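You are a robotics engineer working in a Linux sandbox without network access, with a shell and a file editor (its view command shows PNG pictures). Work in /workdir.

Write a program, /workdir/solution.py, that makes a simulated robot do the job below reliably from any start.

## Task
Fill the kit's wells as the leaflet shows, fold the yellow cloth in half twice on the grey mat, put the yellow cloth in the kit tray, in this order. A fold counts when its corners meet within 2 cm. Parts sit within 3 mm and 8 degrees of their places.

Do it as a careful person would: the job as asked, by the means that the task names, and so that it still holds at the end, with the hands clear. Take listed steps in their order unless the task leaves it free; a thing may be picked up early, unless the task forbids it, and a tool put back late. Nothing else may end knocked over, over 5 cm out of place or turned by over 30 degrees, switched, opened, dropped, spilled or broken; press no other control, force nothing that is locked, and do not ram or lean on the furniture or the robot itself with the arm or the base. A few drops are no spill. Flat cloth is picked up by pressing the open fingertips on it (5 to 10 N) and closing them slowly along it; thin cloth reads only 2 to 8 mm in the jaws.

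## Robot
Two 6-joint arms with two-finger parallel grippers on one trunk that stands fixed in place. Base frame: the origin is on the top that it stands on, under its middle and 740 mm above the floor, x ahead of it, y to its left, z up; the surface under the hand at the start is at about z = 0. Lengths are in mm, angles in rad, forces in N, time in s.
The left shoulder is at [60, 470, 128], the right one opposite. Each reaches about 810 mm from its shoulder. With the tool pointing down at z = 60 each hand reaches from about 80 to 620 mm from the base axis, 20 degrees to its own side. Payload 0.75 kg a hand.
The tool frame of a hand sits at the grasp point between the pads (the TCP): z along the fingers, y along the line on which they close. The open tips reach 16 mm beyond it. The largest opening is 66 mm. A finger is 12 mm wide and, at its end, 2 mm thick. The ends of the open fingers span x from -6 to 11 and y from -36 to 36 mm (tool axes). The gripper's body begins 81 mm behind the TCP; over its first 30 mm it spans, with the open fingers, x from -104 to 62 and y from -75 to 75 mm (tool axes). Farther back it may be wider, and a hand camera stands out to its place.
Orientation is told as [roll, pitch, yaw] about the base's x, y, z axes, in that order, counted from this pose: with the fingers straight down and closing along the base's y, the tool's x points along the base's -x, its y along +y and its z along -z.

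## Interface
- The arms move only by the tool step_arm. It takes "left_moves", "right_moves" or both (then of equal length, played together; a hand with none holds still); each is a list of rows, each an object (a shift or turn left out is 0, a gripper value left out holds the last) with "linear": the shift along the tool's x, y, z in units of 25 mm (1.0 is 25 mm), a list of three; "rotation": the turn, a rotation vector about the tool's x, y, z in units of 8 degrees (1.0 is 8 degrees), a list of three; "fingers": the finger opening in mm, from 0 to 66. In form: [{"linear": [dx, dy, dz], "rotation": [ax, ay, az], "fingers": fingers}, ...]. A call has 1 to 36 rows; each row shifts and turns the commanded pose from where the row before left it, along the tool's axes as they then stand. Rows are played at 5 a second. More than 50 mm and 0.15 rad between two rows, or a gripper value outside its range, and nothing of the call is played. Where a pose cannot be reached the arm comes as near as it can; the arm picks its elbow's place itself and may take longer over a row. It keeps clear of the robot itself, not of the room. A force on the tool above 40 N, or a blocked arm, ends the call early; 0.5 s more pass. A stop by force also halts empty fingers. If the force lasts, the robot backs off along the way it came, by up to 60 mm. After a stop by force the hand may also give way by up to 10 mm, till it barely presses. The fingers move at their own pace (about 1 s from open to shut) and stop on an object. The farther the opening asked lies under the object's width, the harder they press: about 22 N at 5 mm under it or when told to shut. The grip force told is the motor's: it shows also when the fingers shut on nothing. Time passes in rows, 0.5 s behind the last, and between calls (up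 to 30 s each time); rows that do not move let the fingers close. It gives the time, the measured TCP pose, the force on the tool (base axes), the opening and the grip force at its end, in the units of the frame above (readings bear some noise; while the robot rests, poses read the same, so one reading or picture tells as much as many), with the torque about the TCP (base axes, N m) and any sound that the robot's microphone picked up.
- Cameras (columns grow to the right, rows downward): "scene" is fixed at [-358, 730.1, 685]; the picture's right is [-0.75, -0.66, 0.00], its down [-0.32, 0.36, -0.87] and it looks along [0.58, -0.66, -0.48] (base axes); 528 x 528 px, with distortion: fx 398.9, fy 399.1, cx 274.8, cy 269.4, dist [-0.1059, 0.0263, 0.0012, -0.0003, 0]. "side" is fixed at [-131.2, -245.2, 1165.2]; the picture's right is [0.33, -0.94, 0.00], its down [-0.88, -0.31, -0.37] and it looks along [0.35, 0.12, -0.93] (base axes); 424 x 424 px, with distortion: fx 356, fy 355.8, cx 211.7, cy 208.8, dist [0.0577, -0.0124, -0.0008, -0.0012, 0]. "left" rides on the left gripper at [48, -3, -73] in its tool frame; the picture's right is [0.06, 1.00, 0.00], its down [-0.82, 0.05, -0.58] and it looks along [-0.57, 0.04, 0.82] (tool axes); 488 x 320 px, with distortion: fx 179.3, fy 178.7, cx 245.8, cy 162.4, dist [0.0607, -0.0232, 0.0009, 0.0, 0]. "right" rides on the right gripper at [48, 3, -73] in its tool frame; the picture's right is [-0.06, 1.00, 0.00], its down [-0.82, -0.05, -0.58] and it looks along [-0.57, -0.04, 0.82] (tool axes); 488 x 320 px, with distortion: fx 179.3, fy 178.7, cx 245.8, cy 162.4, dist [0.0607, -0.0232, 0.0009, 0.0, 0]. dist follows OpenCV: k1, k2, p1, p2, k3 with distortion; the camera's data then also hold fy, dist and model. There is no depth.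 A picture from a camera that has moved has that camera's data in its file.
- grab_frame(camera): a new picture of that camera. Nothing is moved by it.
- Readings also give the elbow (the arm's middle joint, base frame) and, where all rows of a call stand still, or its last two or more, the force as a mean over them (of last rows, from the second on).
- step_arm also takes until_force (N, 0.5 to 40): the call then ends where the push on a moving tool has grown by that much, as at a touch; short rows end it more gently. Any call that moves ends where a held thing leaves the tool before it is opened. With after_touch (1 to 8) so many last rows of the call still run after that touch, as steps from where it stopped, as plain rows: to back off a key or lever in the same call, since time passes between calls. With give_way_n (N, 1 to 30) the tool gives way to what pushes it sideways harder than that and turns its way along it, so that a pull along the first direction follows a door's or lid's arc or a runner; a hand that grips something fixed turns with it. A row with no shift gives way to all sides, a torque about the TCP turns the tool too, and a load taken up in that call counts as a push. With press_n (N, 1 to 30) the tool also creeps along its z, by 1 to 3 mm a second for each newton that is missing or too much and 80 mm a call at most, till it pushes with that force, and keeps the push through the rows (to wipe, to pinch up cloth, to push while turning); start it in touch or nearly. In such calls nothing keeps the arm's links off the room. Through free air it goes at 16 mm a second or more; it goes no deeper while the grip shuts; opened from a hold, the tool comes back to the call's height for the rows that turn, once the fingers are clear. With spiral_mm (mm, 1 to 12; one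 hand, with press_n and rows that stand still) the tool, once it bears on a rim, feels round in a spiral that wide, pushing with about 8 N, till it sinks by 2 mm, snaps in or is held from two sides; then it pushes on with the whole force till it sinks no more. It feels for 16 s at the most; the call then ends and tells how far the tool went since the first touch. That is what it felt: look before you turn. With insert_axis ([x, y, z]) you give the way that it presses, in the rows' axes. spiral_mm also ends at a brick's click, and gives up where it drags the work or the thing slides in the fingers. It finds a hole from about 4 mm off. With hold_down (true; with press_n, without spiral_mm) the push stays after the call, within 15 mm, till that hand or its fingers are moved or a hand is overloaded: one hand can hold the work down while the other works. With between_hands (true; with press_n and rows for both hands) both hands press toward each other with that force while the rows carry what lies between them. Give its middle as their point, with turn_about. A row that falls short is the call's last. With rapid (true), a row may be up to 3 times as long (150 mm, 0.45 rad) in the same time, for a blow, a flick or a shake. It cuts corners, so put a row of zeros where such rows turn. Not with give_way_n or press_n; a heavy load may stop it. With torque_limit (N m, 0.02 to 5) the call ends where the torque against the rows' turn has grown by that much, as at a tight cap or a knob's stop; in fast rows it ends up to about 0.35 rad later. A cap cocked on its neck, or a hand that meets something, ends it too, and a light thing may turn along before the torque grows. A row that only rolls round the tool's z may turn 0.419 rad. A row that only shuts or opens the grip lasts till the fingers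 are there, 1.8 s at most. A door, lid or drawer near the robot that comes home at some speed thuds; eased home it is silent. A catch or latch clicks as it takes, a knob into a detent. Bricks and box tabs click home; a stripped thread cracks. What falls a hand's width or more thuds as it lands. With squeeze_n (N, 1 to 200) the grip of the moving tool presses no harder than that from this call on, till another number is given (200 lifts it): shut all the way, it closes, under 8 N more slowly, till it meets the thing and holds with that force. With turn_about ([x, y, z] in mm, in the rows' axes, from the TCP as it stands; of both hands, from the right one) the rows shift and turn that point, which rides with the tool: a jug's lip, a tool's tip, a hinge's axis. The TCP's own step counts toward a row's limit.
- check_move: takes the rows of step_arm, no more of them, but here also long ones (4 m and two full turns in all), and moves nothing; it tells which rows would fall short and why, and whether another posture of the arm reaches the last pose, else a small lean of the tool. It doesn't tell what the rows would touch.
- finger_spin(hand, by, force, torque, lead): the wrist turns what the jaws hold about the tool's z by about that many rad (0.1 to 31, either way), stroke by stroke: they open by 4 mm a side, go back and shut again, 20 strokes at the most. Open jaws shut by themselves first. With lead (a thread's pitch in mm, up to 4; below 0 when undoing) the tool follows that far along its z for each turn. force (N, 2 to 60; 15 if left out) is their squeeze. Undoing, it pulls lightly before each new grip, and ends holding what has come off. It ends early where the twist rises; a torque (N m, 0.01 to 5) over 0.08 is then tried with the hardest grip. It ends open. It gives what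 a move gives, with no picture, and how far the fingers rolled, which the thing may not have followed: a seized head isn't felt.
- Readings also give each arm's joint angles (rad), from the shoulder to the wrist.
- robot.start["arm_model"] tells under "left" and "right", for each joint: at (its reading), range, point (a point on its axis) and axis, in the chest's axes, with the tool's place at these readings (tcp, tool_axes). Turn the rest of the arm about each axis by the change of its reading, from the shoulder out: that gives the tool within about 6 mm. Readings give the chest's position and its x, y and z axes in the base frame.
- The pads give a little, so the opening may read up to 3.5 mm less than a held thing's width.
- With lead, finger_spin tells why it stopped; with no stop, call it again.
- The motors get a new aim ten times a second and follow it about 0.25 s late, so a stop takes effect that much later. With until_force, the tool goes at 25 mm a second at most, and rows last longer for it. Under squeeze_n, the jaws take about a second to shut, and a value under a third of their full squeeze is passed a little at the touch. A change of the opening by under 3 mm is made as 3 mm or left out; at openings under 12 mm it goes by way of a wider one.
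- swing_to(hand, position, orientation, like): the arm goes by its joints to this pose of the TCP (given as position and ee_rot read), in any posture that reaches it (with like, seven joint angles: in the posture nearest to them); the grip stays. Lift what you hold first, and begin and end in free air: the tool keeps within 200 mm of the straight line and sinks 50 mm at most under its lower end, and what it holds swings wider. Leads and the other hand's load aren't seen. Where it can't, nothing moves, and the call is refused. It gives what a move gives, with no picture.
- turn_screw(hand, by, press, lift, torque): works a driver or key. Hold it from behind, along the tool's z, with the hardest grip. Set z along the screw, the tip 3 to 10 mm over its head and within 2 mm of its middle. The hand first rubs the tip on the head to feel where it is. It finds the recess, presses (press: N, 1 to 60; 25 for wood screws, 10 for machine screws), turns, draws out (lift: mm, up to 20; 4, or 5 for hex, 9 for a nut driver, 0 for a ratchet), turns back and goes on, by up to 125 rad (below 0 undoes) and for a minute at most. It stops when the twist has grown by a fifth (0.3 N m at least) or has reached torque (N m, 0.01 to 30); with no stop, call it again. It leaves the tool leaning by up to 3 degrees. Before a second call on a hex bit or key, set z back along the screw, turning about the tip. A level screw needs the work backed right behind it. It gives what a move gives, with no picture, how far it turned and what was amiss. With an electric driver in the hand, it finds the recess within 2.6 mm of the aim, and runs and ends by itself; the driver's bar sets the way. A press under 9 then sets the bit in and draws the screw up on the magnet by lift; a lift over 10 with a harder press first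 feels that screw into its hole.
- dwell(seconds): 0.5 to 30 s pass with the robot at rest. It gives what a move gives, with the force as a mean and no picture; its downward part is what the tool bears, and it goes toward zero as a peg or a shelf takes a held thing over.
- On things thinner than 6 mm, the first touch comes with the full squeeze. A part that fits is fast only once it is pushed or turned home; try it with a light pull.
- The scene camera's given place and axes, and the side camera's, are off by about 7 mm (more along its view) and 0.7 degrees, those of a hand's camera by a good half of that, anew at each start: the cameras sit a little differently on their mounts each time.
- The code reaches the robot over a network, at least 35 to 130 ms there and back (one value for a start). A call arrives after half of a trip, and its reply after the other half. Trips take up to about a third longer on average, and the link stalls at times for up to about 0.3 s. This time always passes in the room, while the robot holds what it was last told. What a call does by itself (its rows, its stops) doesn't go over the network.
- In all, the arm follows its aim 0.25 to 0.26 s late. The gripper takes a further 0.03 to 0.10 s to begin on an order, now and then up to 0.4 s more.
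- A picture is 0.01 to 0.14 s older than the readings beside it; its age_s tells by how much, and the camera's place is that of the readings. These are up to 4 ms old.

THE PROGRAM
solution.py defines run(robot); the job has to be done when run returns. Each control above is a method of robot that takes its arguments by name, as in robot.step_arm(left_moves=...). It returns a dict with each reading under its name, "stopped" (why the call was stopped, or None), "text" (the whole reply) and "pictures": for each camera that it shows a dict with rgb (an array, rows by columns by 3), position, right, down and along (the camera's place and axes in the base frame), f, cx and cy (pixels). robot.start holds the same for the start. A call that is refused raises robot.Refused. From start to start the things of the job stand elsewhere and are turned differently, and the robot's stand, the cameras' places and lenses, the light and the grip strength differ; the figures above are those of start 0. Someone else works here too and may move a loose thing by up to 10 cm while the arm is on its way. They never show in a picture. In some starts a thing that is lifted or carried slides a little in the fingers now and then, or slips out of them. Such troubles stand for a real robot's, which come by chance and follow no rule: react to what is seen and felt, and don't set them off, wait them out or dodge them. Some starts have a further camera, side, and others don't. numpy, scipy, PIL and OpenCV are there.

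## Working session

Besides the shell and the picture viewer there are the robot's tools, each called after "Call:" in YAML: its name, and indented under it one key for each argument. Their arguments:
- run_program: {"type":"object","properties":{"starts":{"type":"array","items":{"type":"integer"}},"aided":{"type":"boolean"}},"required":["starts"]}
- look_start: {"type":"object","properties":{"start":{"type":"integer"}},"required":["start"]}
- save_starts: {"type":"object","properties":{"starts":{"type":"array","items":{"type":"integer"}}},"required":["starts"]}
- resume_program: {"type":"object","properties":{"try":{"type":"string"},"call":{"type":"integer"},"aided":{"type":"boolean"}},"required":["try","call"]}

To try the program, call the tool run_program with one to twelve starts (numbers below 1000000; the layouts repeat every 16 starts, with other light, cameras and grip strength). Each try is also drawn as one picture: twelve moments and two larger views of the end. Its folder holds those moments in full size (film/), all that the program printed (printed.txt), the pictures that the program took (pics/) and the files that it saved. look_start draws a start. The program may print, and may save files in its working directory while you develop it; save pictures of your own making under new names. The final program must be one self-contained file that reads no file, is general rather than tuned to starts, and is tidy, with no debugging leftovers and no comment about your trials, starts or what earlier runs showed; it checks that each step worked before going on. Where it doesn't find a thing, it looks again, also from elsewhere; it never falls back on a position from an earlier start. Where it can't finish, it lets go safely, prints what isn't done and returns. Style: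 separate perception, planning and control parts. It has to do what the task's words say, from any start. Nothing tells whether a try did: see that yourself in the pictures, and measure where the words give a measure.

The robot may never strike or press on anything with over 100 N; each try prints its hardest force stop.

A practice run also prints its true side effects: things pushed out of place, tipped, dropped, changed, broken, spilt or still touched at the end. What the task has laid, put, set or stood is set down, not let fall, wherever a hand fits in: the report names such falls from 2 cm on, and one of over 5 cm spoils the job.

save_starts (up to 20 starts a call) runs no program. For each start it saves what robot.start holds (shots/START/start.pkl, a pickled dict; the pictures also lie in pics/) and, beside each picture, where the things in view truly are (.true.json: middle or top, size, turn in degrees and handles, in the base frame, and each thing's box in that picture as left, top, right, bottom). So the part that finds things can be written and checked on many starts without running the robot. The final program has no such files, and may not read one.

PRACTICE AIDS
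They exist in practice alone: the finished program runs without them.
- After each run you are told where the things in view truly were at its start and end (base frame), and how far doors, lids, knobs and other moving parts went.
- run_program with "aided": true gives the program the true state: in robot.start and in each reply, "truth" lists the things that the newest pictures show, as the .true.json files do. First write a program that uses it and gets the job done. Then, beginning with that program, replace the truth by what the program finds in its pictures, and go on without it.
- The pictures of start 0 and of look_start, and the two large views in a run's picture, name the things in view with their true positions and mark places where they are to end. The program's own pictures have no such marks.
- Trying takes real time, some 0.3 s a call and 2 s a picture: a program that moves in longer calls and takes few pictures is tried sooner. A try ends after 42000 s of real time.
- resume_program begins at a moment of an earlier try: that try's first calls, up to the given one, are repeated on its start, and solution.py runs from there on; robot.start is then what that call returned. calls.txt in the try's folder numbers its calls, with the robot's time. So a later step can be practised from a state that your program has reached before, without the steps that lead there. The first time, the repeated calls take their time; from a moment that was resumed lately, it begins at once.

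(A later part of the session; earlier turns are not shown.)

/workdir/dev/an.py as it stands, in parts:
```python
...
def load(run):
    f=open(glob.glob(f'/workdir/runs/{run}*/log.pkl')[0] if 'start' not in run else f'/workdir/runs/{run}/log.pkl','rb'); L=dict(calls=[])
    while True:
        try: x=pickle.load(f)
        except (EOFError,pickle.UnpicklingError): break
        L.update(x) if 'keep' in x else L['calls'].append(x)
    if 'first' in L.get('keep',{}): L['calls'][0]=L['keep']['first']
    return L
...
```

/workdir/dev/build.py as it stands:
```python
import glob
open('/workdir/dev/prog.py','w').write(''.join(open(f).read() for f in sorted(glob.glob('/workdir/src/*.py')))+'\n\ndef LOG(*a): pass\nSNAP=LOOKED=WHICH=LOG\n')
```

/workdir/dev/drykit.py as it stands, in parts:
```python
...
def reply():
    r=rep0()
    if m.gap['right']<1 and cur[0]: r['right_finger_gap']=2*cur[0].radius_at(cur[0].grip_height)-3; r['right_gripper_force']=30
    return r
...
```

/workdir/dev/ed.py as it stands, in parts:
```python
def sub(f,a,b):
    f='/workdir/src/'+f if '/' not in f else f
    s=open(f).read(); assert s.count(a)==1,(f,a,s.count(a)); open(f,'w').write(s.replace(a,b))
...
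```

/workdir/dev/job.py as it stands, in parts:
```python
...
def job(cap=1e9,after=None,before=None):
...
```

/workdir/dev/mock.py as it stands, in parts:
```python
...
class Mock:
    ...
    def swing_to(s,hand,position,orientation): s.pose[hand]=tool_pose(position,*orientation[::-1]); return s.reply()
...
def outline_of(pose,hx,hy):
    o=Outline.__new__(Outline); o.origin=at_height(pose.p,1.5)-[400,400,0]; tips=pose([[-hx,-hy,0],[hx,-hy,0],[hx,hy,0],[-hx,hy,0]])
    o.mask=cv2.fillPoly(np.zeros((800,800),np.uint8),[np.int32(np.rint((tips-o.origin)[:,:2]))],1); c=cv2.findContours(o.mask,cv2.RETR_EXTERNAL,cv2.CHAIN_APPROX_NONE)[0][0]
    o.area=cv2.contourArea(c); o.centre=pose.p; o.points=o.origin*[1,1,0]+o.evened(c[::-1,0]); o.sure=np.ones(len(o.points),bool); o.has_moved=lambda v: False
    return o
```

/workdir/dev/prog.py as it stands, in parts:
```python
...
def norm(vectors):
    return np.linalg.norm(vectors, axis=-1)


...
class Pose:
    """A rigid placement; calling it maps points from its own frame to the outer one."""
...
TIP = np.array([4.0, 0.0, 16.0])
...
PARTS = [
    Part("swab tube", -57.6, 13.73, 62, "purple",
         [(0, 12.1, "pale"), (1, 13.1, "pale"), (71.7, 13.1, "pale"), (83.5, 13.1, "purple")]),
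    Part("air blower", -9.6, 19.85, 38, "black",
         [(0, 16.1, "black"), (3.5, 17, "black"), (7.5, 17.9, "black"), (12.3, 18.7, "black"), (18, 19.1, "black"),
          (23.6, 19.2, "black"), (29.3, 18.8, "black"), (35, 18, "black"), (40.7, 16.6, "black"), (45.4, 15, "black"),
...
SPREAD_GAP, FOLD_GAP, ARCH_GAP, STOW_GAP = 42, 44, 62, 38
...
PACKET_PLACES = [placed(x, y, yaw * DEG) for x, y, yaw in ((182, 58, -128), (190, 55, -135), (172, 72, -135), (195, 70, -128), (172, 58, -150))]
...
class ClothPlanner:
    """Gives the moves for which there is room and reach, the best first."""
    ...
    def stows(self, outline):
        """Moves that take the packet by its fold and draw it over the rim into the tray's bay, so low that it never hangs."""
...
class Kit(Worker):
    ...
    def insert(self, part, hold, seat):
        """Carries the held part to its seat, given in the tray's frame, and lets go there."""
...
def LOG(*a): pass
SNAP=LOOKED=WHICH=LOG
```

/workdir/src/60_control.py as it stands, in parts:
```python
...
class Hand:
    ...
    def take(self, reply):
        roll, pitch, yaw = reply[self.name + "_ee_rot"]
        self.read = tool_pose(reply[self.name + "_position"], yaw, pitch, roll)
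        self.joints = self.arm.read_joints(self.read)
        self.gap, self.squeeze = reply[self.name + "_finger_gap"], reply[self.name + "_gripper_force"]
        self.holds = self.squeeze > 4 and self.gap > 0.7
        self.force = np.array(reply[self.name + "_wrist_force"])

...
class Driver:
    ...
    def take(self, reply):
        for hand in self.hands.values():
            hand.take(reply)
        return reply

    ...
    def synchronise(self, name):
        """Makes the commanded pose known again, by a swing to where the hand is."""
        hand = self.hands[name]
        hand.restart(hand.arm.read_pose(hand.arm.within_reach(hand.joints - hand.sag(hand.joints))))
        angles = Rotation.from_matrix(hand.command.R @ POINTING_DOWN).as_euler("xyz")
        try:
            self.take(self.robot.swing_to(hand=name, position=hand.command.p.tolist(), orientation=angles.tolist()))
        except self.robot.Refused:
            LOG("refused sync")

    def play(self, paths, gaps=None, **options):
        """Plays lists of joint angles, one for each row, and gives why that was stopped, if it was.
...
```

```bash
cd /workdir; cat dev/dryjob.py; cat dev/plans.py | head -60; cat exps/041.py
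```

```text
"""dryjob.py START: solution.py under its harness on the mock, with made-up outlines"""
import sys,os,json,glob; sys.path.insert(0,'/workdir/dev')
N=int(sys.argv[1]); os.makedirs(f'/tmp/dry_start{N}',exist_ok=True); os.chdir(f'/tmp/dry_start{N}')
from mock import *
k=N%16; arms,sc=pickle.load(open('/workdir/dev/scenes.pkl','rb'))[2]; sc.parts={p:sc.tray*p.well for p in PARTS}; sc.seated=list(PARTS)
start=pickle.load(open(f'/workdir/shots/2/start.pkl','rb'))
start['truth']=[t for f in glob.glob(f'/workdir/shots/2/pics/*.true.json') for t in (lambda j: j if isinstance(j,list) else j.get('things',j.get('truth')))(json.load(open(f)))]
sq=ClothPlanner(arms,sc).square; flat=outline_of(sq*Pose([-25,-20,0])*placed(0,0,.3),148,148)
strip=outline_of(STRIP_PLACES[0]*Pose(-54*X),74,148); packet=outline_of(PACKET_PLACES[0]*Pose(-60*X),72,74)
heap=outline_of(sq*Pose([-75,-70,0]),70,70); after=dict(pull=flat,peel=outline_of(placed(297,304,80*DEG),148,76),shift=outline_of(placed(230,140,64*DEG),148,76),smooth=outline_of(gate_of(sc)*Pose([-115,-10,0]),74,74),stow=outline_of(sc.tray*Pose(-32*X),74,74)); after.update({'first fold':strip,'second fold':packet})
def survey(d):
    for n,h in d.hands.items(): h.arm=d.arms[n]=arms[n]
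    d.move(PARKS); return sc,heap
last=[heap]; make0=Cloth.make
def make(c,m): make0(c,m); last[0]=after.get(m.kind,flat)
Cloth.make=make; P.survey=survey; Kit.fill=Kit.check_tray=lambda k: None; P.Outline=lambda *a: copy.copy(last[0])
g={}; exec(open('/workdir/solution.py').read(),g); g['run'](Mock(start))
print(''.join(l[:170].rstrip()+'\n' for l in open('log.txt') if not any(w in l for w in ('touch','PULL','pinched'))))
import sys; sys.path.insert(0,'/workdir/dev')
from an import *
import time,resource
# usage: plans.py index RUN... : what flatten would plan at the given look of each run
P.LOG=lambda *a: print('   ',*[str(x).replace('array','') for x in a])
def looks(run):
    L,sc,vs=calibrated(run); off=L['keep']['off']
    for tag,a,b in L['keep']['looks']: yield tag,[v for v in vs if a<=v.index<b],off(np.array(L['calls'][b-1]['truth']['yellow cloth']['own_corners'])),sc,L['keep']['arms']
if __name__=='__main__':
  for run in sys.argv[2:]:
    ls=list(looks(run))
    for k in map(int,sys.argv[1].split(',')):
        if k>=len(ls): continue
        tag,vs,C,sc,arms=ls[k]; sq=place_for_square(sc); o=Outline(vs,sc,sq.p,400,2); t=time.time()
        def which(c):
            d=norm((C-c.tip)[:,:2]); return f'c{d.argmin()}@{d.min():.0f} m{c.merit:.2f}'
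        s,sk,st=o.shape(X,210)
        P.WHICH=which; print(run[4:],k,round(o.area/900),sq.p[:2],s.round(),round(sk/DEG,1),round(st,1),[(which(a),which(b),s) for a,b,s in edge_options(o,[])[:1]])
        next(opening_moves(arms,sc,o,sq,[],[]),None)
        print('    t',round(time.time()-t,1),'MB',resource.getrusage(0).ru_maxrss//1024)
import sys; sys.path.insert(0,'/workdir/dev')
from job import *
state=dict(forced=0)
def before(r):
    P.CLASP_REACH,P.SMOOTHING_HEIGHT=(128,131,134)[START%3],(55,70)[START%2]; r.say('PARAM',P.CLASP_REACH,P.SMOOTHING_HEIGHT)
def after(r,c,kind):
    if kind=='peel': state['forced']=1
    wanted='smooth' if START%12<4 else 'stow'
    if kind==wanted and r.time<600 and not state['forced'] and c.outline.has_form(c.form):
        state['forced']=1; c.spoilt=True; r.say('FORCED')
run=job(860,after,before)
```

```bash
cd /workdir; python3 dev/build.py; cat > /tmp/tilt.py <<'E'
import sys,pickle; sys.path.insert(0,'/workdir/dev')
from mock import *
SC=pickle.load(open('/workdir/dev/scenes.pkl','rb'))
print(len(SC), type(SC))
for k in (SC if isinstance(SC,dict) else range(len(SC))):
    arms,sc=SC[k]; sc.parts={p:sc.tray*p.well for p in PARTS}; sc.seated=list(PARTS)
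    pl=ClothPlanner(arms,sc)
    for tag,o in (('mat',outline_of(PACKET_PLACES[0]*Pose(-60*X),72,74)),('tray',outline_of(sc.tray*Pose([-32,40,0]),74,74))):
        ms=list(pl.stows(o))
        if not ms: print(k,tag,'none'); continue
        m=ms[0]; s=m.sweeps['right']; p=s.poses[0]
        inner=p(TIP+s.side*STOW_GAP/2*Y); outer=p(TIP-s.side*STOW_GAP/2*Y)
        print(k,tag,len(ms),round(s.merit),'inner',inner.round(1),round(norm((inner-o.centre)[:2])),'outer',outer.round(1),round(norm((outer-o.centre)[:2])), 'axis',p.R[:,2].round(2))
E
python3 /tmp/tilt.py
```

```text
15 <class 'dict'>
0 mat 3 -17 inner [182.8  59.5   7.5] 58 outer [159.8  29.9   0.9] 96 axis [ 0.11  0.14 -0.98]
0 tray 3 -16 inner [  93.3 -237.    11.5] 56 outer [  94.  -274.5    4.9] 94 axis [-0.    0.17 -0.98]
1 mat 3 -17 inner [182.8  59.5   7.5] 58 outer [159.8  29.9   0.9] 96 axis [ 0.11  0.14 -0.98]
1 tray 3 -16 inner [  92.8 -236.5   11.5] 56 outer [  92.8 -273.9    4.9] 94 axis [-0.    0.17 -0.98]
2 mat 3 -17 inner [182.8  59.5   7.5] 58 outer [159.8  29.9   0.9] 96 axis [ 0.11  0.14 -0.98]
2 tray 3 -16 inner [  90.1 -236.4   11.5] 56 outer [  89.4 -273.8    4.9] 94 axis [ 0.    0.17 -0.98]
3 mat 3 -21 inner [182.8  59.5   7.5] 58 outer [159.8  29.9   0.9] 96 axis [ 0.11  0.14 -0.98]
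3 tray 3 -19 inner [  92.7 -240.3   11.5] 56 outer [  92.7 -277.7    4.9] 94 axis [ 0.    0.17 -0.98]
4 mat 3 -17 inner [182.8  59.5   7.5] 58 outer [159.8  29.9   0.9] 96 axis [ 0.11  0.14 -0.98]
4 tray 3 -15 inner [  96.2 -236.8   11.5] 56 outer [  96.2 -274.2    4.9] 94 axis [ 0.    0.17 -0.98]
5 mat 3 -17 inner [182.8  59.5   7.5] 58 outer [159.8  29.9   0.9] 96 axis [ 0.11  0.14 -0.98]
5 tray 3 -16 inner [  93.6 -237.2   11.5] 56 outer [  93.6 -274.7    4.9] 94 axis [-0.    0.17 -0.98]
6 mat 3 -18 inner [182.8  59.5   7.5] 58 outer [159.8  29.9   0.9] 96 axis [ 0.11  0.14 -0.98]
6 tray 3 -17 inner [  92.8 -237.9   11.5] 56 outer [  93.5 -275.3    4.9] 94 axis [-0.    0.17 -0.98]
7 mat 3 -15 inner [182.8  59.5   7.5] 58 outer [159.8  29.9   0.9] 96 axis [ 0.11  0.14 -0.98]
7 tray 3 -13 inner [  98.8 -235.4   12.5] 56 outer [  97.2 -272.8    6.1] 94 axis [-0.24  0.17 -0.96]
8 mat 3 -17 inner [182.8  59.5   7.5] 58 outer [159.8  29.9   0.9] 96 axis [ 0.11  0.14 -0.98]
8 tray 3 -16 inner [  41.5 -236.6   11.5] 56 outer [  41.5 -274.     4.9] 94 axis [ 0.    0.17 -0.98]
9 mat 3 -15 inner [182.8  59.5   7.5] 58 outer [159.8  29.9   0.9] 96 axis [ 0.11  0.14 -0.98]
9 tray 3 -14 inner [  87.6 -234.6   11.5] 56 outer [  87.6 -272.     4.9] 94 axis [-0.    0.17 -0.98]
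10 mat 3 -16 inner [182.8  59.5   7.5] 58 outer [159.8  29.9   0.9] 96 axis [ 0.11  0.14 -0.98]
10 tray 3 -15 inner [  92.4 -236.    11.5] 56 outer [  91.7 -273.4    4.9] 94 axis [ 0.    0.17 -0.98]
11 mat 3 -18 inner [182.8  59.5   7.5] 58 outer [159.8  29.9   0.9] 96 axis [ 0.11  0.14 -0.98]
11 tray 3 -16 inner [  92.6 -237.7   11.5] 56 outer [  91.9 -275.1    4.9] 94 axis [ 0.    0.17 -0.98]
13 mat 3 -16 inner [182.8  59.5   7.5] 58 outer [159.8  29.9   0.9] 96 axis [ 0.11  0.14 -0.98]
13 tray 3 -14 inner [ 100.2 -236.4   12.5] 56 outer [  98.6 -273.8    6.1] 94 axis [-0.24  0.17 -0.96]
14 mat 3 -17 inner [182.8  59.5   7.5] 58 outer [159.8  29.9   0.9] 96 axis [ 0.11  0.14 -0.98]
14 tray 3 -15 inner [  88.5 -236.4   11.5] 56 outer [  87.8 -273.9    4.9] 94 axis [ 0.    0.17 -0.98]
15 mat 3 -15 inner [182.8  59.5   7.5] 58 outer [159.8  29.9   0.9] 96 axis [ 0.11  0.14 -0.98]
15 tray 3 -14 inner [  93.4 -234.5   11.5] 56 outer [  93.4 -271.9    4.9] 94 axis [-0.    0.17 -0.98]
```

```bash
cd /workdir; grep -n "holds\|\.squeeze" src/*.py; cat src/82_kit.py
```

```text
src/60_control.py:36:        self.gap, self.squeeze = reply[self.name + "_finger_gap"], reply[self.name + "_gripper_force"]
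src/60_control.py:37:        self.holds = self.squeeze > 4 and self.gap > 0.7
src/60_control.py:205:            if min(self.hands[name].squeeze for name in names) < 1.5:
src/60_control.py:206:                LOG("awaits", [(self.hands[name].gap, self.hands[name].squeeze) for name in names])
src/60_control.py:243:            if hand.holds:
src/65_grips.py:144:        holding = [name for name in sweeps if self.hands[name].holds]
src/82_kit.py:34:                    if self.hand.holds:
src/82_kit.py:122:            if stopped not in (None, OUT_OF_REACH) or not hand.holds:


# ======================================================================================
# The job: filling the wells
# ======================================================================================

class Kit(Worker):
    """Puts the parts into their wells with the right hand."""

    def __init__(self, driver, scene):
        super().__init__(driver, scene, "right")

    def fill(self):
        self.driver.move({"left": PARKS["left"]})
        for part in PARTS:
            if part not in self.scene.parts:
                self.find(part, [])
        for part in PARTS:
            self.put_in(part)
        self.travel(PARKS["right"], FULL_GAP)

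    def put_in(self, part):
        for _ in range(7):
            grasp, seat = plan_transfer(self.hand.arm, self.scene, part)
            hold = self.pick(part, grasp)
            if hold:
                origin, grasp = self.scene.parts[part], self.hand.goal
                try:
                    self.insert(part, hold, self.scene.tray.inverse() * seat)
                    self.scene.seated.append(part)
                    return
                except Hindered as reason:
                    LOG("HINDERED", part.name, reason, self.hand.gap)
                    if self.hand.holds:
                        self.put_back(part, grasp)
                        self.scene.parts[part] = origin
            self.find(part, [at_height(self.scene.parts.pop(part).p, 0)])
        raise Unfinished(f"the {part.name} doesn't go into its well")

    def find(self, part, likely):
        """Looks for a part at the likely spots, then all over the table."""
        self.load = np.zeros((0, 3))
        self.move(Pose(at_height(self.hand.goal.p, max(self.hand.goal.p[2], 140)), self.hand.goal.R), speed=120)
        views = []
        for spots in filter(len, (likely, SEARCH_SPOTS[:2], SEARCH_SPOTS[2:])):
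            views += self.look_round(spots, FULL_GAP)
            pose = search_part(views, part, self.scene)
            LOG("again", part.name, pose and pose.p)
            if pose:
                self.scene.parts[part] = pose
                return self.check_tray()
        raise Unfinished(f"the {part.name} isn't found standing anywhere")

    def check_tray(self):
        """Looks whether the tray is where it was, and else finds it anew."""
        self.travel(PARKS["right"], FULL_GAP)
        views, known = [self.driver.look("right")], self.scene.tray
        tray = fit_tray([without_parts(views[0], self.scene)], known)
        if tray and norm(tray.p - known.p) < 4:
            return
        self.driver.swing(self.scene, "left", PARKS["left"], FULL_GAP)
        for spots in ([known.p], SEARCH_SPOTS[:3], SEARCH_SPOTS[3:]):
            views += self.look_round(spots, FULL_GAP)
            guess = find_tray(views)
            tray = fit_tray(sorted(views, key=lambda view: norm(view.pose.p - guess.p))[:3], guess, spread=15)
            if tray:
                self.scene.set_tray(tray)
                return self.travel(PARKS["right"], FULL_GAP)
        raise Unfinished("the tray can't be found")

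    def aim_at(self, part, grasp):
        """Looks at the part, and gives the grasp moved to where it stands; None if it is gone."""
        pose = fit_resting_part([self.driver.look("right")], part, self.scene.parts[part])
        if pose is None:
            return None
        shift, self.scene.parts[part] = pose.p - self.scene.parts[part].p, pose
        LOG("aim", part.name, shift)
        return grasp.shifted(shift)

    def pick(self, part, grasp):
        """Grasps a standing part; gives its pose in the tool frame, or None."""
        self.travel(grasp.shifted((part.height - part.grip_height + 20) * Z), open_gap(part))
        grasp = self.aim_at(part, grasp)
        if grasp is None:
            return None
        self.driver.settle({"right": grasp.shifted((self.hand.goal.p[2] - grasp.p[2]) * Z)}, tolerance=2.5)
        if self.move(grasp, speed=70):
            return None
        grasp = self.aim_at(part, grasp)
        if grasp is None:
            return None
        self.driver.settle({"right": grasp}, tolerance=1.1)
        hold = self.hand.pose.inverse() * Pose(self.scene.parts[part].p, rotation(grasp.facing * Z))
        self.driver.grip({"right": 0})
        LOG("gripped", self.hand.gap, hold(part.grip_height * Z))
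        if abs(self.hand.gap + 3 - 2 * part.radius_at(part.grip_height)) > 9:
            self.driver.grip({"right": open_gap(part)})
            return None
        return hold.shifted(-hold(part.grip_height * Z)[1] * Y)

    def put_back(self, part, grasp):
        """Stands the held part where it was taken, feeling for the table since it may have slid in the fingers."""
        slide = (part.height - part.grip_height) * Z
        if norm((self.hand.goal.p - grasp.p)[:2]) > 25:
            self.load = np.r_[self.load, self.load - slide @ grasp.R]
            self.travel(grasp.shifted(slide), without=[part])
        for _ in range(2):
            self.move(grasp, speed=22, until_force=6)
        self.driver.grip({"right": open_gap(part)})

    def insert(self, part, hold, seat):
        """Carries the held part to its seat, given in the tray's frame, and lets go there."""
        scene, hand = self.scene, self.hand
        above = seat.shifted((FOAM_TOP + 13 - TRAY_FLOOR) * Z)
        lookout = above.shifted(-66 * X * (part.mark == "black"))
        self.load = hold(part.rings(np.linspace(0, part.height, 6)))
        route = lowest_route(hand.arm, scene, hand.goal.shifted(8 * Z), scene.tray * above * hold.inverse(),
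                             np.r_[hand_points(hand.gap), self.load], 10, [part])
        stopped = self.move(route[0], speed=60) or self.move(route[1:] + [scene.tray * lookout * hold.inverse()], speed=130)
        for _ in range(8):
            scene.parts[part] = hand.pose * hold
            if stopped not in (None, OUT_OF_REACH) or not hand.holds:
                raise Hindered("the part has slipped or met something")
            hold = self.line_up(part, hold, above)
            self.lower(scene.tray * seat * hold.inverse())
            foot = (scene.tray * seat).inverse()((hand.pose * hold).p)
            LOG("down", foot, hand.force, hand.gap)
            if foot[2] < 11:
                return self.release(part, scene.tray * seat)
            stopped = self.move([scene.tray * pose * hold.inverse() for pose in (above, lookout)], speed=40)
        raise Hindered("the part jams")

    def line_up(self, part, hold, above):
        """Measures the held part and the tray, and sets the part's foot over its well; gives how it is held."""
        view = self.driver.look("right")
        seen = fit_held_part(view, part, self.hand.pose, hold)
        if seen is None:
            raise Hindered("the part isn't seen in the fingers")
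        LOG("held", seen.p - hold.p, rotation_vector(seen.R @ hold.R.T) / DEG, self.hand.gap)
        self.scene.parts[part] = self.hand.pose * seen
        tray = fit_tray([without_parts(view, self.scene)], self.scene.tray)
        if tray is None:
            raise Hindered("the tray isn't where it was")
        self.scene.set_tray(tray)
        goal = tray * above * seen.inverse()
        if norm(goal.p - self.hand.pose.p) > 4:
            self.move(goal, speed=70)
        self.driver.settle({"right": goal}, seen.p, 1.2, 2)
        LOG("lined", self.hand.pose(seen.p) - goal(seen.p))
        return seen

    def lower(self, seated):
        """Lowers the held part into its well, in steps that are each aimed anew till it is at the rim."""
        rim = FOAM_TOP - TRAY_FLOOR
        for height in (rim + 8, rim + 4):
            self.hand.accept()
            self.move(seated.shifted(height * Z), speed=20)
        self.hand.accept()
        self.move([seated.shifted((rim + 1) * Z), seated.shifted(-6 * Z)], speed=22, until_force=5)

    def release(self, part, seat):
        """Lets go of a part in its well, and looks whether it stands there."""
        self.driver.grip({"right": release_gap(part)})
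        self.load = np.zeros((0, 3))
        self.scene.parts[part] = seat
        self.move(self.hand.goal.shifted((part.height - part.grip_height + 22) * Z), speed=100)
        if not (is_seen_at([self.driver.look("right")], part, seat) or is_seen_at(self.look_round([at_height(seat.p, 0)], FULL_GAP), part, seat)):
            raise Hindered("the part isn't seen in its well")
```

```bash
cd /workdir; grep -h "HINDERED" runs/0{33,34,35,36,37,38,39,40,41}_start*/log.txt | grep -E "swab|blower|brush|spray|putty" | head -30; grep -l -E "HINDERED (swab|blower|brush|spray|putty)" runs/0{33,34,35,36,37,38,39,40,41}_start*/log.txt; cat dev/gaps.py; cat dev/an.py | head -30
```

```text
[51 84s] HINDERED air blower forced 34.0
[185 268s] HINDERED putty jar the part jams 42.9
[53 77s] HINDERED air blower the tray isn't where it was 34.3
[70 100s] HINDERED dust brush forced 19.8
[65 99s] HINDERED dust brush the tray isn't where it was 19.8
[91 128s] HINDERED spray bottle forced 31.2
[91 119s] HINDERED spray bottle the tray isn't where it was 30.7
[108 140s] HINDERED putty jar forced 43.2
[51 66s] HINDERED air blower the part has slipped or met something 0.0
[52 71s] HINDERED air blower the part has slipped or met something 0.0
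[118 163s] HINDERED putty jar the part has slipped or met something 0.0
[108 155s] HINDERED putty jar the part has slipped or met something 1.0
[102 136s] HINDERED putty jar the part has slipped or met something 0.0
[114 149s] HINDERED putty jar the part has slipped or met something 0.0
runs/036_start108/log.txt
runs/036_start114/log.txt
runs/036_start115/log.txt
runs/036_start117/log.txt
runs/038_start133/log.txt
runs/039_start140/log.txt
runs/039_start146/log.txt
runs/040_start154/log.txt
import sys,re; sys.path.insert(0,'/workdir/dev')
from an import *
# gaps.py RUN time0 time1
L=load(sys.argv[1]); off=L['keep']['off']
for i,c in enumerate(L['calls']):
    r=c['reply']
    if float(sys.argv[2])<=c['time']<=float(sys.argv[3]) and 'left_finger_gap' in r:
        print(i,round(c['time']),[(r[n+'_finger_gap'],r[n+'_gripper_force'],np.round(r[n+'_position']).astype(int).tolist()) for n in ('left','right')],(r['stopped'] or '')[:70])
import sys,pickle,glob
sys.path.insert(0,'/workdir/dev')
import numpy as np, cv2
from prog import *
import prog as P
np.set_printoptions(precision=1,suppress=True,linewidth=200)
def load(run):
    f=open(glob.glob(f'/workdir/runs/{run}*/log.pkl')[0] if 'start' not in run else f'/workdir/runs/{run}/log.pkl','rb'); L=dict(calls=[])
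    while True:
        try: x=pickle.load(f)
        except (EOFError,pickle.UnpicklingError): break
        L.update(x) if 'keep' in x else L['calls'].append(x)
    if 'first' in L.get('keep',{}): L['calls'][0]=L['keep']['first']
    return L
def sheet(ims,cols,path='/tmp/s.png',scale=1,labels=None):
    ims=[np.clip(i,0,255).astype(np.uint8) for i in ims]
    ims=[np.dstack([i]*3) if i.ndim==2 else i for i in ims]
    if scale!=1: ims=[cv2.resize(i,None,fx=scale,fy=scale,interpolation=cv2.INTER_CUBIC if scale>1 else cv2.INTER_AREA) for i in ims]
    h=max(i.shape[0] for i in ims); w=max(i.shape[1] for i in ims); rows=-(-len(ims)//cols)
    S=np.zeros((rows*h,cols*w,3),np.uint8)
    for k,i in enumerate(ims):
        i=i.copy()
        if labels: cv2.putText(i,str(labels[k]),(3,14),0,0.45,(255,0,255),1)
        S[k//cols*h:k//cols*h+i.shape[0],k%cols*w:k%cols*w+i.shape[1]]=i
    cv2.imwrite(path,S[...,::-1])
def dots(im,px,col=(255,0,0),s=1,r=1):
    for p in np.reshape(px,(-1,2)):
        if abs(p).max()<5000: cv2.circle(im,tuple(int(round(v*16)) for v in ((p+.5)*s-.5)),int(r*16),col,-1,cv2.LINE_AA,4)
def big(v,s): return cv2.resize(np.clip(v.rgb,0,255).astype(np.uint8),None,fx=s,fy=s,interpolation=cv2.INTER_CUBIC)
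def grabs(L,cam=None):
```

```bash
cd /workdir; for r in 038_start133 039_start140 039_start146 040_start154; do echo == $r; grep -E "HINDERED (swab|air|dust|spray|putty)|again|STOP" runs/$r/log.txt | head -12; done; python3 dev/gaps.py 039_start140 55 80; python3 dev/gaps.py 040_start154 120 160
```

```text
== 038_start133
[108 147s] again putty jar [ 288.1 -226.2    0. ]
[118 163s] STOP stopped in row 5 (right hand): the held thing left the tool; the commanded pose is now the measured one
[118 163s] HINDERED putty jar the part has slipped or met something 0.0
[124 174s] again putty jar [ 282.8 -223.4    0. ]
[224 334s] STOP stopped in row 6 (left hand): the held thing left the tool; the commanded pose is now the measured one
== 039_start140
[108 155s] STOP stopped in row 7 (right hand): the held thing left the tool; the commanded pose is now the measured one
[108 155s] HINDERED putty jar the part has slipped or met something 1.0
[114 163s] again putty jar [ 380.4 -336.5    0. ]
[125 177s] again putty jar [ 458.3 -383.5    0. ]
== 039_start146
[102 136s] STOP stopped in row 6 (right hand): the held thing left the tool; the commanded pose is now the measured one
[102 136s] HINDERED putty jar the part has slipped or met something 0.0
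[108 144s] again putty jar [ 333.4 -260.9    0. ]
[200 265s] STOP stopped in row 3 (left hand): the held thing left the tool; the commanded pose is now the measured one
== 040_start154
[104 135s] again putty jar [ 371.6 -160.2    0. ]
[114 149s] STOP stopped in row 7 (right hand): the held thing left the tool; the commanded pose is now the measured one
[114 149s] HINDERED putty jar the part has slipped or met something 0.0
[120 157s] again putty jar [ 311.1 -173.3    0. ]
33 55 [(66.0, 0.1, [290, 396, 232]), (46.1, 0.2, [356, 20, 68])] 
34 56 [(66.0, 0.0, [290, 396, 232]), (46.1, 0.1, [355, 19, 64])] 
35 57 [(66.0, 0.0, [290, 396, 232]), (46.1, 0.1, [358, 18, 70])] 
36 58 [(66.0, 0.1, [290, 396, 232]), (24.7, 33.0, [359, 19, 72])] 
37 59 [(66.0, 0.0, [290, 396, 232]), (24.7, 32.6, [359, 19, 80])] 
38 63 [(66.0, 0.1, [290, 396, 232]), (24.7, 32.7, [234, -284, 115])] 
40 64 [(66.0, 0.0, [290, 396, 232]), (24.5, 32.8, [231, -284, 113])] 
41 66 [(66.0, 0.0, [290, 396, 232]), (24.5, 33.5, [231, -282, 108])] 
42 66 [(66.0, 0.3, [290, 396, 232]), (24.5, 33.2, [232, -284, 104])] 
43 69 [(66.0, 0.0, [291, 396, 233]), (24.5, 33.3, [231, -282, 77])] stopped in row 9 (right hand): the force on the tool changed by as muc
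44 70 [(66.0, 0.1, [291, 396, 233]), (35.5, 0.1, [231, -284, 76])] 
45 71 [(66.0, 0.0, [291, 396, 233]), (35.5, 0.1, [234, -283, 125])] 
47 74 [(66.0, 0.0, [291, 396, 233]), (54.6, 0.1, [317, -56, 131])] 
49 75 [(66.0, 0.1, [291, 396, 233]), (54.6, 0.1, [317, -52, 128])] 
50 77 [(66.0, 0.0, [291, 396, 233]), (54.6, 0.1, [315, -55, 45])] 
52 79 [(66.0, 0.1, [291, 396, 233]), (54.6, 0.0, [318, -50, 47])] 
53 80 [(66.0, 0.0, [291, 396, 233]), (54.6, 0.2, [317, -51, 47])] 
93 122 [(65.9, 0.0, [296, 399, 230]), (30.9, 23.4, [226, -116, 65])] stopped in row 9 (right hand): the force on the tool changed by as muc
94 122 [(65.9, 0.1, [296, 399, 230]), (41.8, 0.0, [225, -117, 65])] 
95 124 [(65.9, 0.1, [296, 399, 230]), (41.8, 0.0, [228, -113, 140])] 
97 126 [(65.9, 0.1, [296, 399, 230]), (63.8, 0.1, [380, -210, 91])] 
99 128 [(65.9, 0.1, [296, 399, 230]), (63.8, 0.0, [381, -208, 143])] 
100 129 [(65.9, 0.1, [296, 399, 230]), (63.8, 0.1, [381, -208, 155])] 
101 132 [(65.9, 0.0, [296, 399, 230]), (63.8, 0.0, [350, -213, 219])] 
103 135 [(65.9, 0.0, [296, 399, 230]), (63.8, 0.0, [372, -240, 219])] 
105 137 [(65.9, 0.0, [297, 399, 230]), (63.8, 0.1, [262, -328, 234])] 
107 140 [(65.9, 0.1, [296, 399, 230]), (63.8, 0.1, [376, -156, 100])] 
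109 142 [(65.9, 0.0, [297, 399, 230]), (63.8, 0.1, [372, -154, 90])] 
110 144 [(65.9, 0.0, [297, 399, 230]), (63.8, 0.1, [372, -157, 46])] 
112 145 [(65.9, 0.1, [297, 399, 230]), (43.3, 23.0, [373, -157, 45])] 
113 147 [(65.9, 0.1, [297, 399, 230]), (43.3, 23.0, [372, -158, 56])] 
114 149 [(65.9, 0.0, [297, 399, 230]), (0.0, 17.8, [252, -170, 84])] stopped in row 7 (right hand): the held thing left the tool; the comma
115 150 [(65.9, 0.1, [297, 399, 230]), (0.0, 18.1, [252, -170, 137])] 
116 151 [(65.9, 0.1, [297, 399, 230]), (0.0, 18.7, [252, -171, 158])] 
117 154 [(65.9, 0.0, [297, 399, 230]), (65.9, 0.0, [224, -185, 212])] 
119 157 [(65.9, 0.2, [297, 399, 230]), (65.9, 0.0, [252, -203, 212])] 
121 159 [(65.9, 0.0, [297, 399, 230]), (65.9, 0.1, [260, -329, 227])] 
```

```bash
cd /workdir; ls runs/040_start154 runs/039_start140; cat runs/040_start154/printed.txt | head; grep -E "putty" runs/040_start154/log.txt runs/039_start140/log.txt runs/039_start146/log.txt runs/038_start133/log.txt | cut -c1-200; python3 dev/gaps.py 039_start140 150 200
```

```text
runs/039_start140:
calls.txt
film
film.png
log.pkl
log.txt
pics
printed.txt
prog_used.py
solution.py

runs/040_start154:
calls.txt
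film
film.png
log.pkl
log.txt
pics
printed.txt
prog_used.py
solution.py
runs/040_start154/log.txt:[104 135s] again putty jar [ 371.6 -160.2    0. ]
runs/040_start154/log.txt:[108 140s] aim putty jar [ 0.5 -0.6  0. ]
runs/040_start154/log.txt:[111 144s] aim putty jar [0.1 0.1 0. ]
runs/040_start154/log.txt:[114 149s] HINDERED putty jar the part has slipped or met something 0.0
runs/040_start154/log.txt:[120 157s] again putty jar [ 311.1 -173.3    0. ]
runs/040_start154/log.txt:[124 161s] aim putty jar [-0.5  0.8  0. ]
runs/040_start154/log.txt:[126 163s] aim putty jar [ 0.1 -0.2  0. ]
runs/040_start154/log.txt:[139 178s] seen putty jar 1.0 9
runs/039_start140/log.txt:[101 146s] aim putty jar [-1.2 -0.3  0. ]
runs/039_start140/log.txt:[103 148s] aim putty jar [ 0.2 -0.   0. ]
runs/039_start140/log.txt:[108 155s] HINDERED putty jar the part has slipped or met something 1.0
runs/039_start140/log.txt:[114 163s] again putty jar [ 380.4 -336.5    0. ]
runs/039_start140/log.txt:[125 177s] again putty jar [ 458.3 -383.5    0. ]
runs/039_start140/log.txt:[130 182s] aim putty jar [-0.7  0.1  0. ]
runs/039_start140/log.txt:[133 185s] aim putty jar [-0.1 -0.4  0. ]
runs/039_start140/log.txt:[147 203s] seen putty jar 1.0 9
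runs/039_start146/log.txt:[96 128s] aim putty jar [-0.9 -0.8  0. ]
runs/039_start146/log.txt:[99 131s] aim putty jar [ 0.2 -0.1  0. ]
runs/039_start146/log.txt:[102 136s] HINDERED putty jar the part has slipped or met something 0.0
runs/039_start146/log.txt:[108 144s] again putty jar [ 333.4 -260.9    0. ]
runs/039_start146/log.txt:[113 148s] aim putty jar [0.4 0.  0. ]
runs/039_start146/log.txt:[116 151s] aim putty jar [-0.4 -0.6  0. ]
runs/039_start146/log.txt:[130 166s] seen putty jar 1.0 9
runs/038_start133/log.txt:[108 147s] again putty jar [ 288.1 -226.2    0. ]
runs/038_start133/log.txt:[113 156s] aim putty jar [-6.3  6.6  0. ]
runs/038_start133/log.txt:[116 159s] aim putty jar [0.1 0.3 0. ]
runs/038_start133/log.txt:[118 163s] HINDERED putty jar the part has slipped or met something 0.0
runs/038_start133/log.txt:[124 174s] again putty jar [ 282.8 -223.4    0. ]
runs/038_start133/log.txt:[129 180s] aim putty jar [-0.3 -0.3  0. ]
runs/038_start133/log.txt:[131 182s] aim putty jar [0.1 0.  0. ]
runs/038_start133/log.txt:[143 199s] seen putty jar 1.0 9
106 152 [(66.0, 0.0, [291, 397, 233]), (43.2, 33.2, [380, -402, 46])] 
107 153 [(66.0, 0.0, [291, 397, 233]), (43.2, 32.8, [379, -402, 65])] 
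108 155 [(66.0, 0.0, [291, 397, 233]), (1.0, 0.0, [363, -296, 84])] stopped in row 7 (right hand): the held thing left the tool; the comma
109 156 [(66.0, 0.0, [291, 397, 233]), (0.0, 23.4, [362, -295, 137])] 
110 157 [(66.0, 0.1, [291, 397, 233]), (0.0, 22.5, [363, -295, 156])] 
111 160 [(66.0, 0.2, [291, 397, 233]), (66.0, 0.0, [330, -299, 213])] 
113 163 [(66.0, 0.1, [291, 397, 233]), (66.0, 0.1, [346, -328, 214])] 
115 164 [(66.0, 0.0, [291, 397, 233]), (66.0, 0.0, [347, -327, 218])] 
116 165 [(66.0, 0.0, [291, 397, 233]), (66.0, 0.0, [255, -343, 228])] 
118 168 [(66.0, 0.0, [291, 397, 233]), (66.0, 0.0, [374, -340, 94])] 
120 169 [(66.0, 0.1, [291, 397, 233]), (66.0, 0.2, [375, -340, 136])] 
121 170 [(66.0, 0.1, [291, 397, 233]), (66.0, 0.0, [375, -341, 148])] 
122 174 [(66.0, 0.1, [291, 397, 233]), (66.0, 0.1, [344, -338, 212])] 
124 177 [(66.0, 0.1, [291, 397, 233]), (66.0, 0.0, [356, -370, 213])] 
126 178 [(66.0, 0.0, [291, 397, 233]), (66.0, 0.0, [358, -370, 218])] 
127 179 [(66.0, 0.1, [291, 397, 233]), (66.0, 0.0, [257, -341, 227])] 
129 182 [(66.0, 0.1, [291, 397, 233]), (66.0, 0.1, [452, -386, 90])] 
131 183 [(66.0, 0.0, [291, 397, 233]), (66.0, 0.1, [454, -388, 90])] 
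132 185 [(66.0, 0.0, [291, 397, 233]), (66.0, 0.2, [453, -389, 44])] 
134 186 [(66.0, 0.1, [291, 397, 233]), (66.0, 0.1, [455, -387, 46])] 
135 187 [(66.0, 0.1, [291, 397, 233]), (66.0, 0.0, [452, -386, 44])] 
136 188 [(66.0, 0.0, [291, 397, 233]), (66.0, 0.0, [454, -387, 47])] 
137 189 [(66.0, 0.1, [291, 397, 233]), (43.2, 33.0, [456, -387, 49])] 
138 190 [(66.0, 0.0, [291, 397, 233]), (43.2, 33.3, [454, -388, 57])] 
139 195 [(66.0, 0.1, [291, 397, 233]), (43.2, 33.6, [238, -178, 91])] 
141 196 [(66.0, 0.0, [291, 397, 233]), (43.2, 32.6, [235, -175, 88])] 
142 197 [(66.0, 0.1, [291, 397, 233]), (43.2, 33.0, [234, -176, 84])] 
143 198 [(66.0, 0.1, [291, 397, 233]), (43.2, 33.3, [234, -177, 80])] 
```

```bash
cd /workdir; cat dev/ed.py; python3 - <<'E'
import sys; sys.path.insert(0,'dev')
from ed import *
sub('60_control.py','''        self.gap, self.squeeze = reply[self.name + "_finger_gap"], reply[self.name + "_gripper_force"]
        self.holds = self.squeeze > 4 and self.gap > 0.7
''','''        self.gap, self.squeezes = reply[self.name + "_finger_gap"], reply[self.name + "_gripper_force"] > 1.5
        self.holds = self.squeezes and self.gap > 0.7
''')
sub('60_control.py','''            if min(self.hands[name].squeeze for name in names) < 1.5:
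                LOG("awaits", [(self.hands[name].gap, self.hands[name].squeeze) for name in names])
''','''            if not all(self.hands[name].squeezes for name in names):
                LOG("awaits", [self.hands[name].gap for name in names])
''')
E
python3 dev/build.py
cat > exps/042.py <<'E'
import sys; sys.path.insert(0,'/workdir/dev')
from job import *
run=job(760)
E
cp exps/042.py solution.py; time python3 dev/dryjob.py 175
```

```text
def sub(f,a,b):
    f='/workdir/src/'+f if '/' not in f else f
    s=open(f).read(); assert s.count(a)==1,(f,a,s.count(a)); open(f,'w').write(s.replace(a,b))
def block(f,start,end,new):
    f='/workdir/src/'+f if '/' not in f else f
    s=open(f).read(); a=s.index(start); b=s.index(end,a+1) if end else len(s); open(f,'w').write(s[:a]+new+s[b:])
Done: the wells are filled, and the cloth is folded twice and lies in the tray.
[9 8s] LOOK none 4 [[143, 136, 5], [208, 82, 1], [188, 31, 9], [273, 187, 1]] [56, 85, 115, 123, 140, 178] 0.26 63.0 | seen 22 [140, 140, 140, 140] 0.0 0.3 not
[9 8s] MOVE pull -4 {'left': (array([231.2, 151.2,   0.1]), array([   0.,    0., -100.]), array([   0.,    0., -100.]))}
[25 28s] LOOK pull 4 [[143, 136, 5], [208, 82, 1], [188, 31, 9], [273, 187, 1]] [56, 85, 115, 123, 140, 178] 0.26 63.0 | seen 97 [296, 296, 296, 296] 0.0 0.4 ok
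[25 28s] MOVE first fold -55 {'right': (array([262.6,  22.6,   0.1]), array([   0.,    0., -100.]), array([   0.,    0., -100.])), 'left': (array([187.4, 267.4,   0.1]),
[55 75s] RESULT first fold pairs [56, 85, 115, 123, 140, 178] C [[-118, -21, 5], [-34, -25, 1], [-19, -78, 9], [-44, 98, 1]] 63.0 | seen 49 [148, 148, 296, 296] 0.2 0.5 o
[55 75s] MOVE second fold -95 {'right': (array([254.6,  78.3,   0.7]), array([-10.,   7., -99.]), array([-19.,  15., -97.])), 'left': (array([162.2, 148.1,   1.9]), array
[73 102s] second fold pinch [[21, -111, 5], [25, -27, 1], [78, -12, 9], [-98, -37, 1]] [[-4, -57, 8], [-3, 63, 31]] [5.0, 5.0] 63.0
[89 126s] RESULT second fold pairs [56, 85, 115, 123, 140, 178] C [[-38, -81, 5], [-35, 4, 1], [18, 19, 9], [-158, -9, 1]] 63.0 | seen 24 [144, 144, 148, 148] 0.3 0.5 ok
[89 126s] MOVE stow -17 {'right': (array([171.3,  44.7,   4.2]), array([ 11.,  14., -98.]), array([   0.,    0., -100.]))}
[95 136s] stands r [0. 0. 0.]
[98 137s] clasp down [[-56, -80, 5], [-55, 4, 1], [-1, 20, 9], [-177, -9, 1]] [[0, 0, 0]] [38.0] 63.0
[101 138s] stow pinch [[-31, -82, 5], [-30, 2, 1], [24, 18, 9], [-152, -11, 1]] [[0, 0, 9]] [5.0] 63.0
[116 155s] RESULT stow pairs [56, 85, 115, 123, 140, 178] C [[-412, 89, 5], [-353, 150, 1], [-303, 125, 9], [-451, 224, 1]] 63.0 | seen 24 [148, 148, 148, 148] 0.1 0.7 ok
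[116 155s] PRINT Done: the wells are filled, and the cloth is folded twice and lies in the tray.
[116 155s] real 9

real	0m10.693s
user	0m6.808s
sys	0m0.128s
```

```bash
cd /workdir; cat dev/build.py; grep -n "LOG\|SNAP\|LOOKED\|WHICH" src/*.py | cut -c1-170; wc -l /tmp/cal1.txt
```

```text
import glob
open('/workdir/dev/prog.py','w').write(''.join(open(f).read() for f in sorted(glob.glob('/workdir/src/*.py')))+'\n\ndef LOG(*a): pass\nSNAP=LOOKED=WHICH=LOG\n')
src/35_scene.py:178:    LOG("mats", [(int(fit[0]), round(fit[1].p[0])) for fit in fits])
src/35_scene.py:183:        LOG("agreeing", agreeing.sum())
src/35_scene.py:200:    LOG("tray fit", agreeing, pose.p - tray.p)
src/40_find_parts.py:76:    LOG("seen", part.name, round(share, 2), count)
src/45_find_cloth.py:166:        LOG("bare", seen.sum(), (values[seen] < 0.12).sum())
src/55_cloth_plans.py:130:        LOG("not clear between")
src/55_cloth_plans.py:290:                LOG("EDGE", sure, [(c.tip[:2], WHICH(c)) for c in (first, second)])
src/55_cloth_plans.py:335:                LOG("PULL", corner.tip, shift, WHICH(corner), round(norm(point - corner.tip)))
src/60_control.py:121:            LOG("refused sync")
src/60_control.py:153:                LOG("SHORT", [v for k, v in reply.items() if "out of reach" in k])
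src/60_control.py:206:                LOG("awaits", [self.hands[name].gap for name in names])
src/65_grips.py:42:        LOG("touch", *[f"{name[0]} {(sweep.poses[0].inverse()(self.hands[name].pose(TIP)) - TIP) * [1, -sweep.side, -1]}" for name, sweep in sweeps.ite
src/65_grips.py:47:            LOG("stands", *[f"{name[0]} {self.hands[name].pose(TIP) - sweep.poses[0](TIP)}" for name, sweep in sweeps.items()])
src/65_grips.py:66:        SNAP(move.kind + " pinch")
src/65_grips.py:68:        SNAP(move.kind + " hang")
src/65_grips.py:71:        SNAP(move.kind + " land")
src/65_grips.py:73:        SNAP(move.kind + " left")
src/65_grips.py:87:            LOG("skim", *[f"{name[0]} z {self.hands[name].pose(hand_points(8))[:, 2].min():.1f} gap {self.hands[name].gap}" for name in names])
src/65_grips.py:103:        SNAP("tent")
src/65_grips.py:106:        SNAP("tent down")
src/65_grips.py:114:        SNAP("clasp down")
src/65_grips.py:121:        LOG("pinched", *[f"{name[0]} {round(self.hands[name].force[2])}N gap {self.hands[name].gap}" for name in names])
src/80_job.py:46:            LOG("parts", [pose and pose.p for pose in found.values()])
src/82_kit.py:33:                    LOG("HINDERED", part.name, reason, self.hand.gap)
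src/82_kit.py:48:            LOG("again", part.name, pose and pose.p)
src/82_kit.py:77:        LOG("aim", part.name, shift)
src/82_kit.py:95:        LOG("gripped", self.hand.gap, hold(part.grip_height * Z))
src/82_kit.py:127:            LOG("down", foot, hand.force, hand.gap)
src/82_kit.py:139:        LOG("held", seen.p - hold.p, rotation_vector(seen.R @ hold.R.T) / DEG, self.hand.gap)
src/82_kit.py:149:        LOG("lined", self.hand.pose(seen.p) - goal(seen.p))
src/84_cloth.py:39:            LOG("MOVE", move.kind, round(merit_of(move.sweeps)), {n: (s.poses[0](TIP), np.round(s.poses[0].R[:, 2] * 100), np.round(s.poses[-1].R[:, 2]
src/84_cloth.py:47:                LOG("HINDERED", reason)
src/84_cloth.py:84:        LOOKED(self, len(views))
src/84_cloth.py:105:        LOG(__import__("traceback").format_exc())
101 /tmp/cal1.txt
```

```bash
cd /workdir; python3 - <<'E'
import sys; sys.path.insert(0,'dev')
from ed import *
sub('60_control.py','''        try:
            self.take(self.robot.swing_to(hand=name, position=hand.command.p.tolist(), orientation=angles.tolist()))
        except self.robot.Refused:
            LOG("refused sync")
''','''        with contextlib.suppress(self.robot.Refused):
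            self.take(self.robot.swing_to(hand=name, position=hand.command.p.tolist(), orientation=angles.tolist()))
''')
E
cat > dev/final.py <<'E'
"""builds /workdir/final.py from src/, without the logging; reports names that are undefined or unused"""
import ast,glob,re,builtins,collections
text=''.join(open(f).read() for f in sorted(glob.glob('/workdir/src/*.py')))
lines=text.split('\n'); drop=set()
for n in ast.walk(ast.parse(text)):
    if isinstance(n,ast.Expr) and isinstance(n.value,ast.Call) and getattr(n.value.func,'id','') in ('LOG','SNAP','LOOKED'):
        drop|=set(range(n.lineno-1,n.end_lineno))
text='\n'.join(l for i,l in enumerate(lines) if i not in drop); lines=text.split('\n')
for n in ast.walk(ast.parse(text)):
    if isinstance(n,ast.ExceptHandler) and n.name and not any(getattr(m,'id','')==n.name for m in ast.walk(n)):
        lines[n.lineno-1]=lines[n.lineno-1].replace(' as '+n.name,'')
text='\n'.join(lines).rstrip('\n')+'\n'
assert not re.search(r'\b(LOG|SNAP|LOOKED|WHICH|truth|open\()',text)
open('/workdir/final.py','w').write(text)
tree=ast.parse(text); loads=collections.Counter(); stores=set()
for n in ast.walk(tree):
    if isinstance(n,ast.Name): loads.update([n.id]) if isinstance(n.ctx,ast.Load) else stores.add(n.id)
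    elif isinstance(n,ast.Attribute): loads.update([n.attr]) if isinstance(n.ctx,ast.Load) else stores.add(n.attr)
    elif isinstance(n,(ast.FunctionDef,ast.ClassDef)): stores.add(n.name)
    elif isinstance(n,ast.arg): stores.add(n.arg)
    elif isinstance(n,ast.alias): stores.add(n.asname or n.name)
    elif isinstance(n,ast.ExceptHandler) and n.name: stores.add(n.name)
names={n.id for n in ast.walk(tree) if isinstance(n,ast.Name) and isinstance(n.ctx,ast.Load)}
print('undefined',sorted(names-stores-set(dir(builtins))))
print('unused',sorted(s for s in stores if s not in loads and not s.startswith('_')))
for f in ast.walk(tree):
    if isinstance(f,ast.FunctionDef):
        own={n.id for n in ast.walk(f) if isinstance(n,ast.Name) and isinstance(n.ctx,ast.Store)}|{a.arg for a in f.args.args}
        un=own-{n.id for n in ast.walk(f) if isinstance(n,ast.Name) and isinstance(n.ctx,ast.Load)}-{'_','self'}
        if un: print('  local unused',f.name,un)
print(len(lines),'lines, longest',max(map(len,lines)))
E
python3 dev/build.py; python3 dev/final.py
```

```text
undefined []
unused ['rays']
2416 lines, longest 169
```

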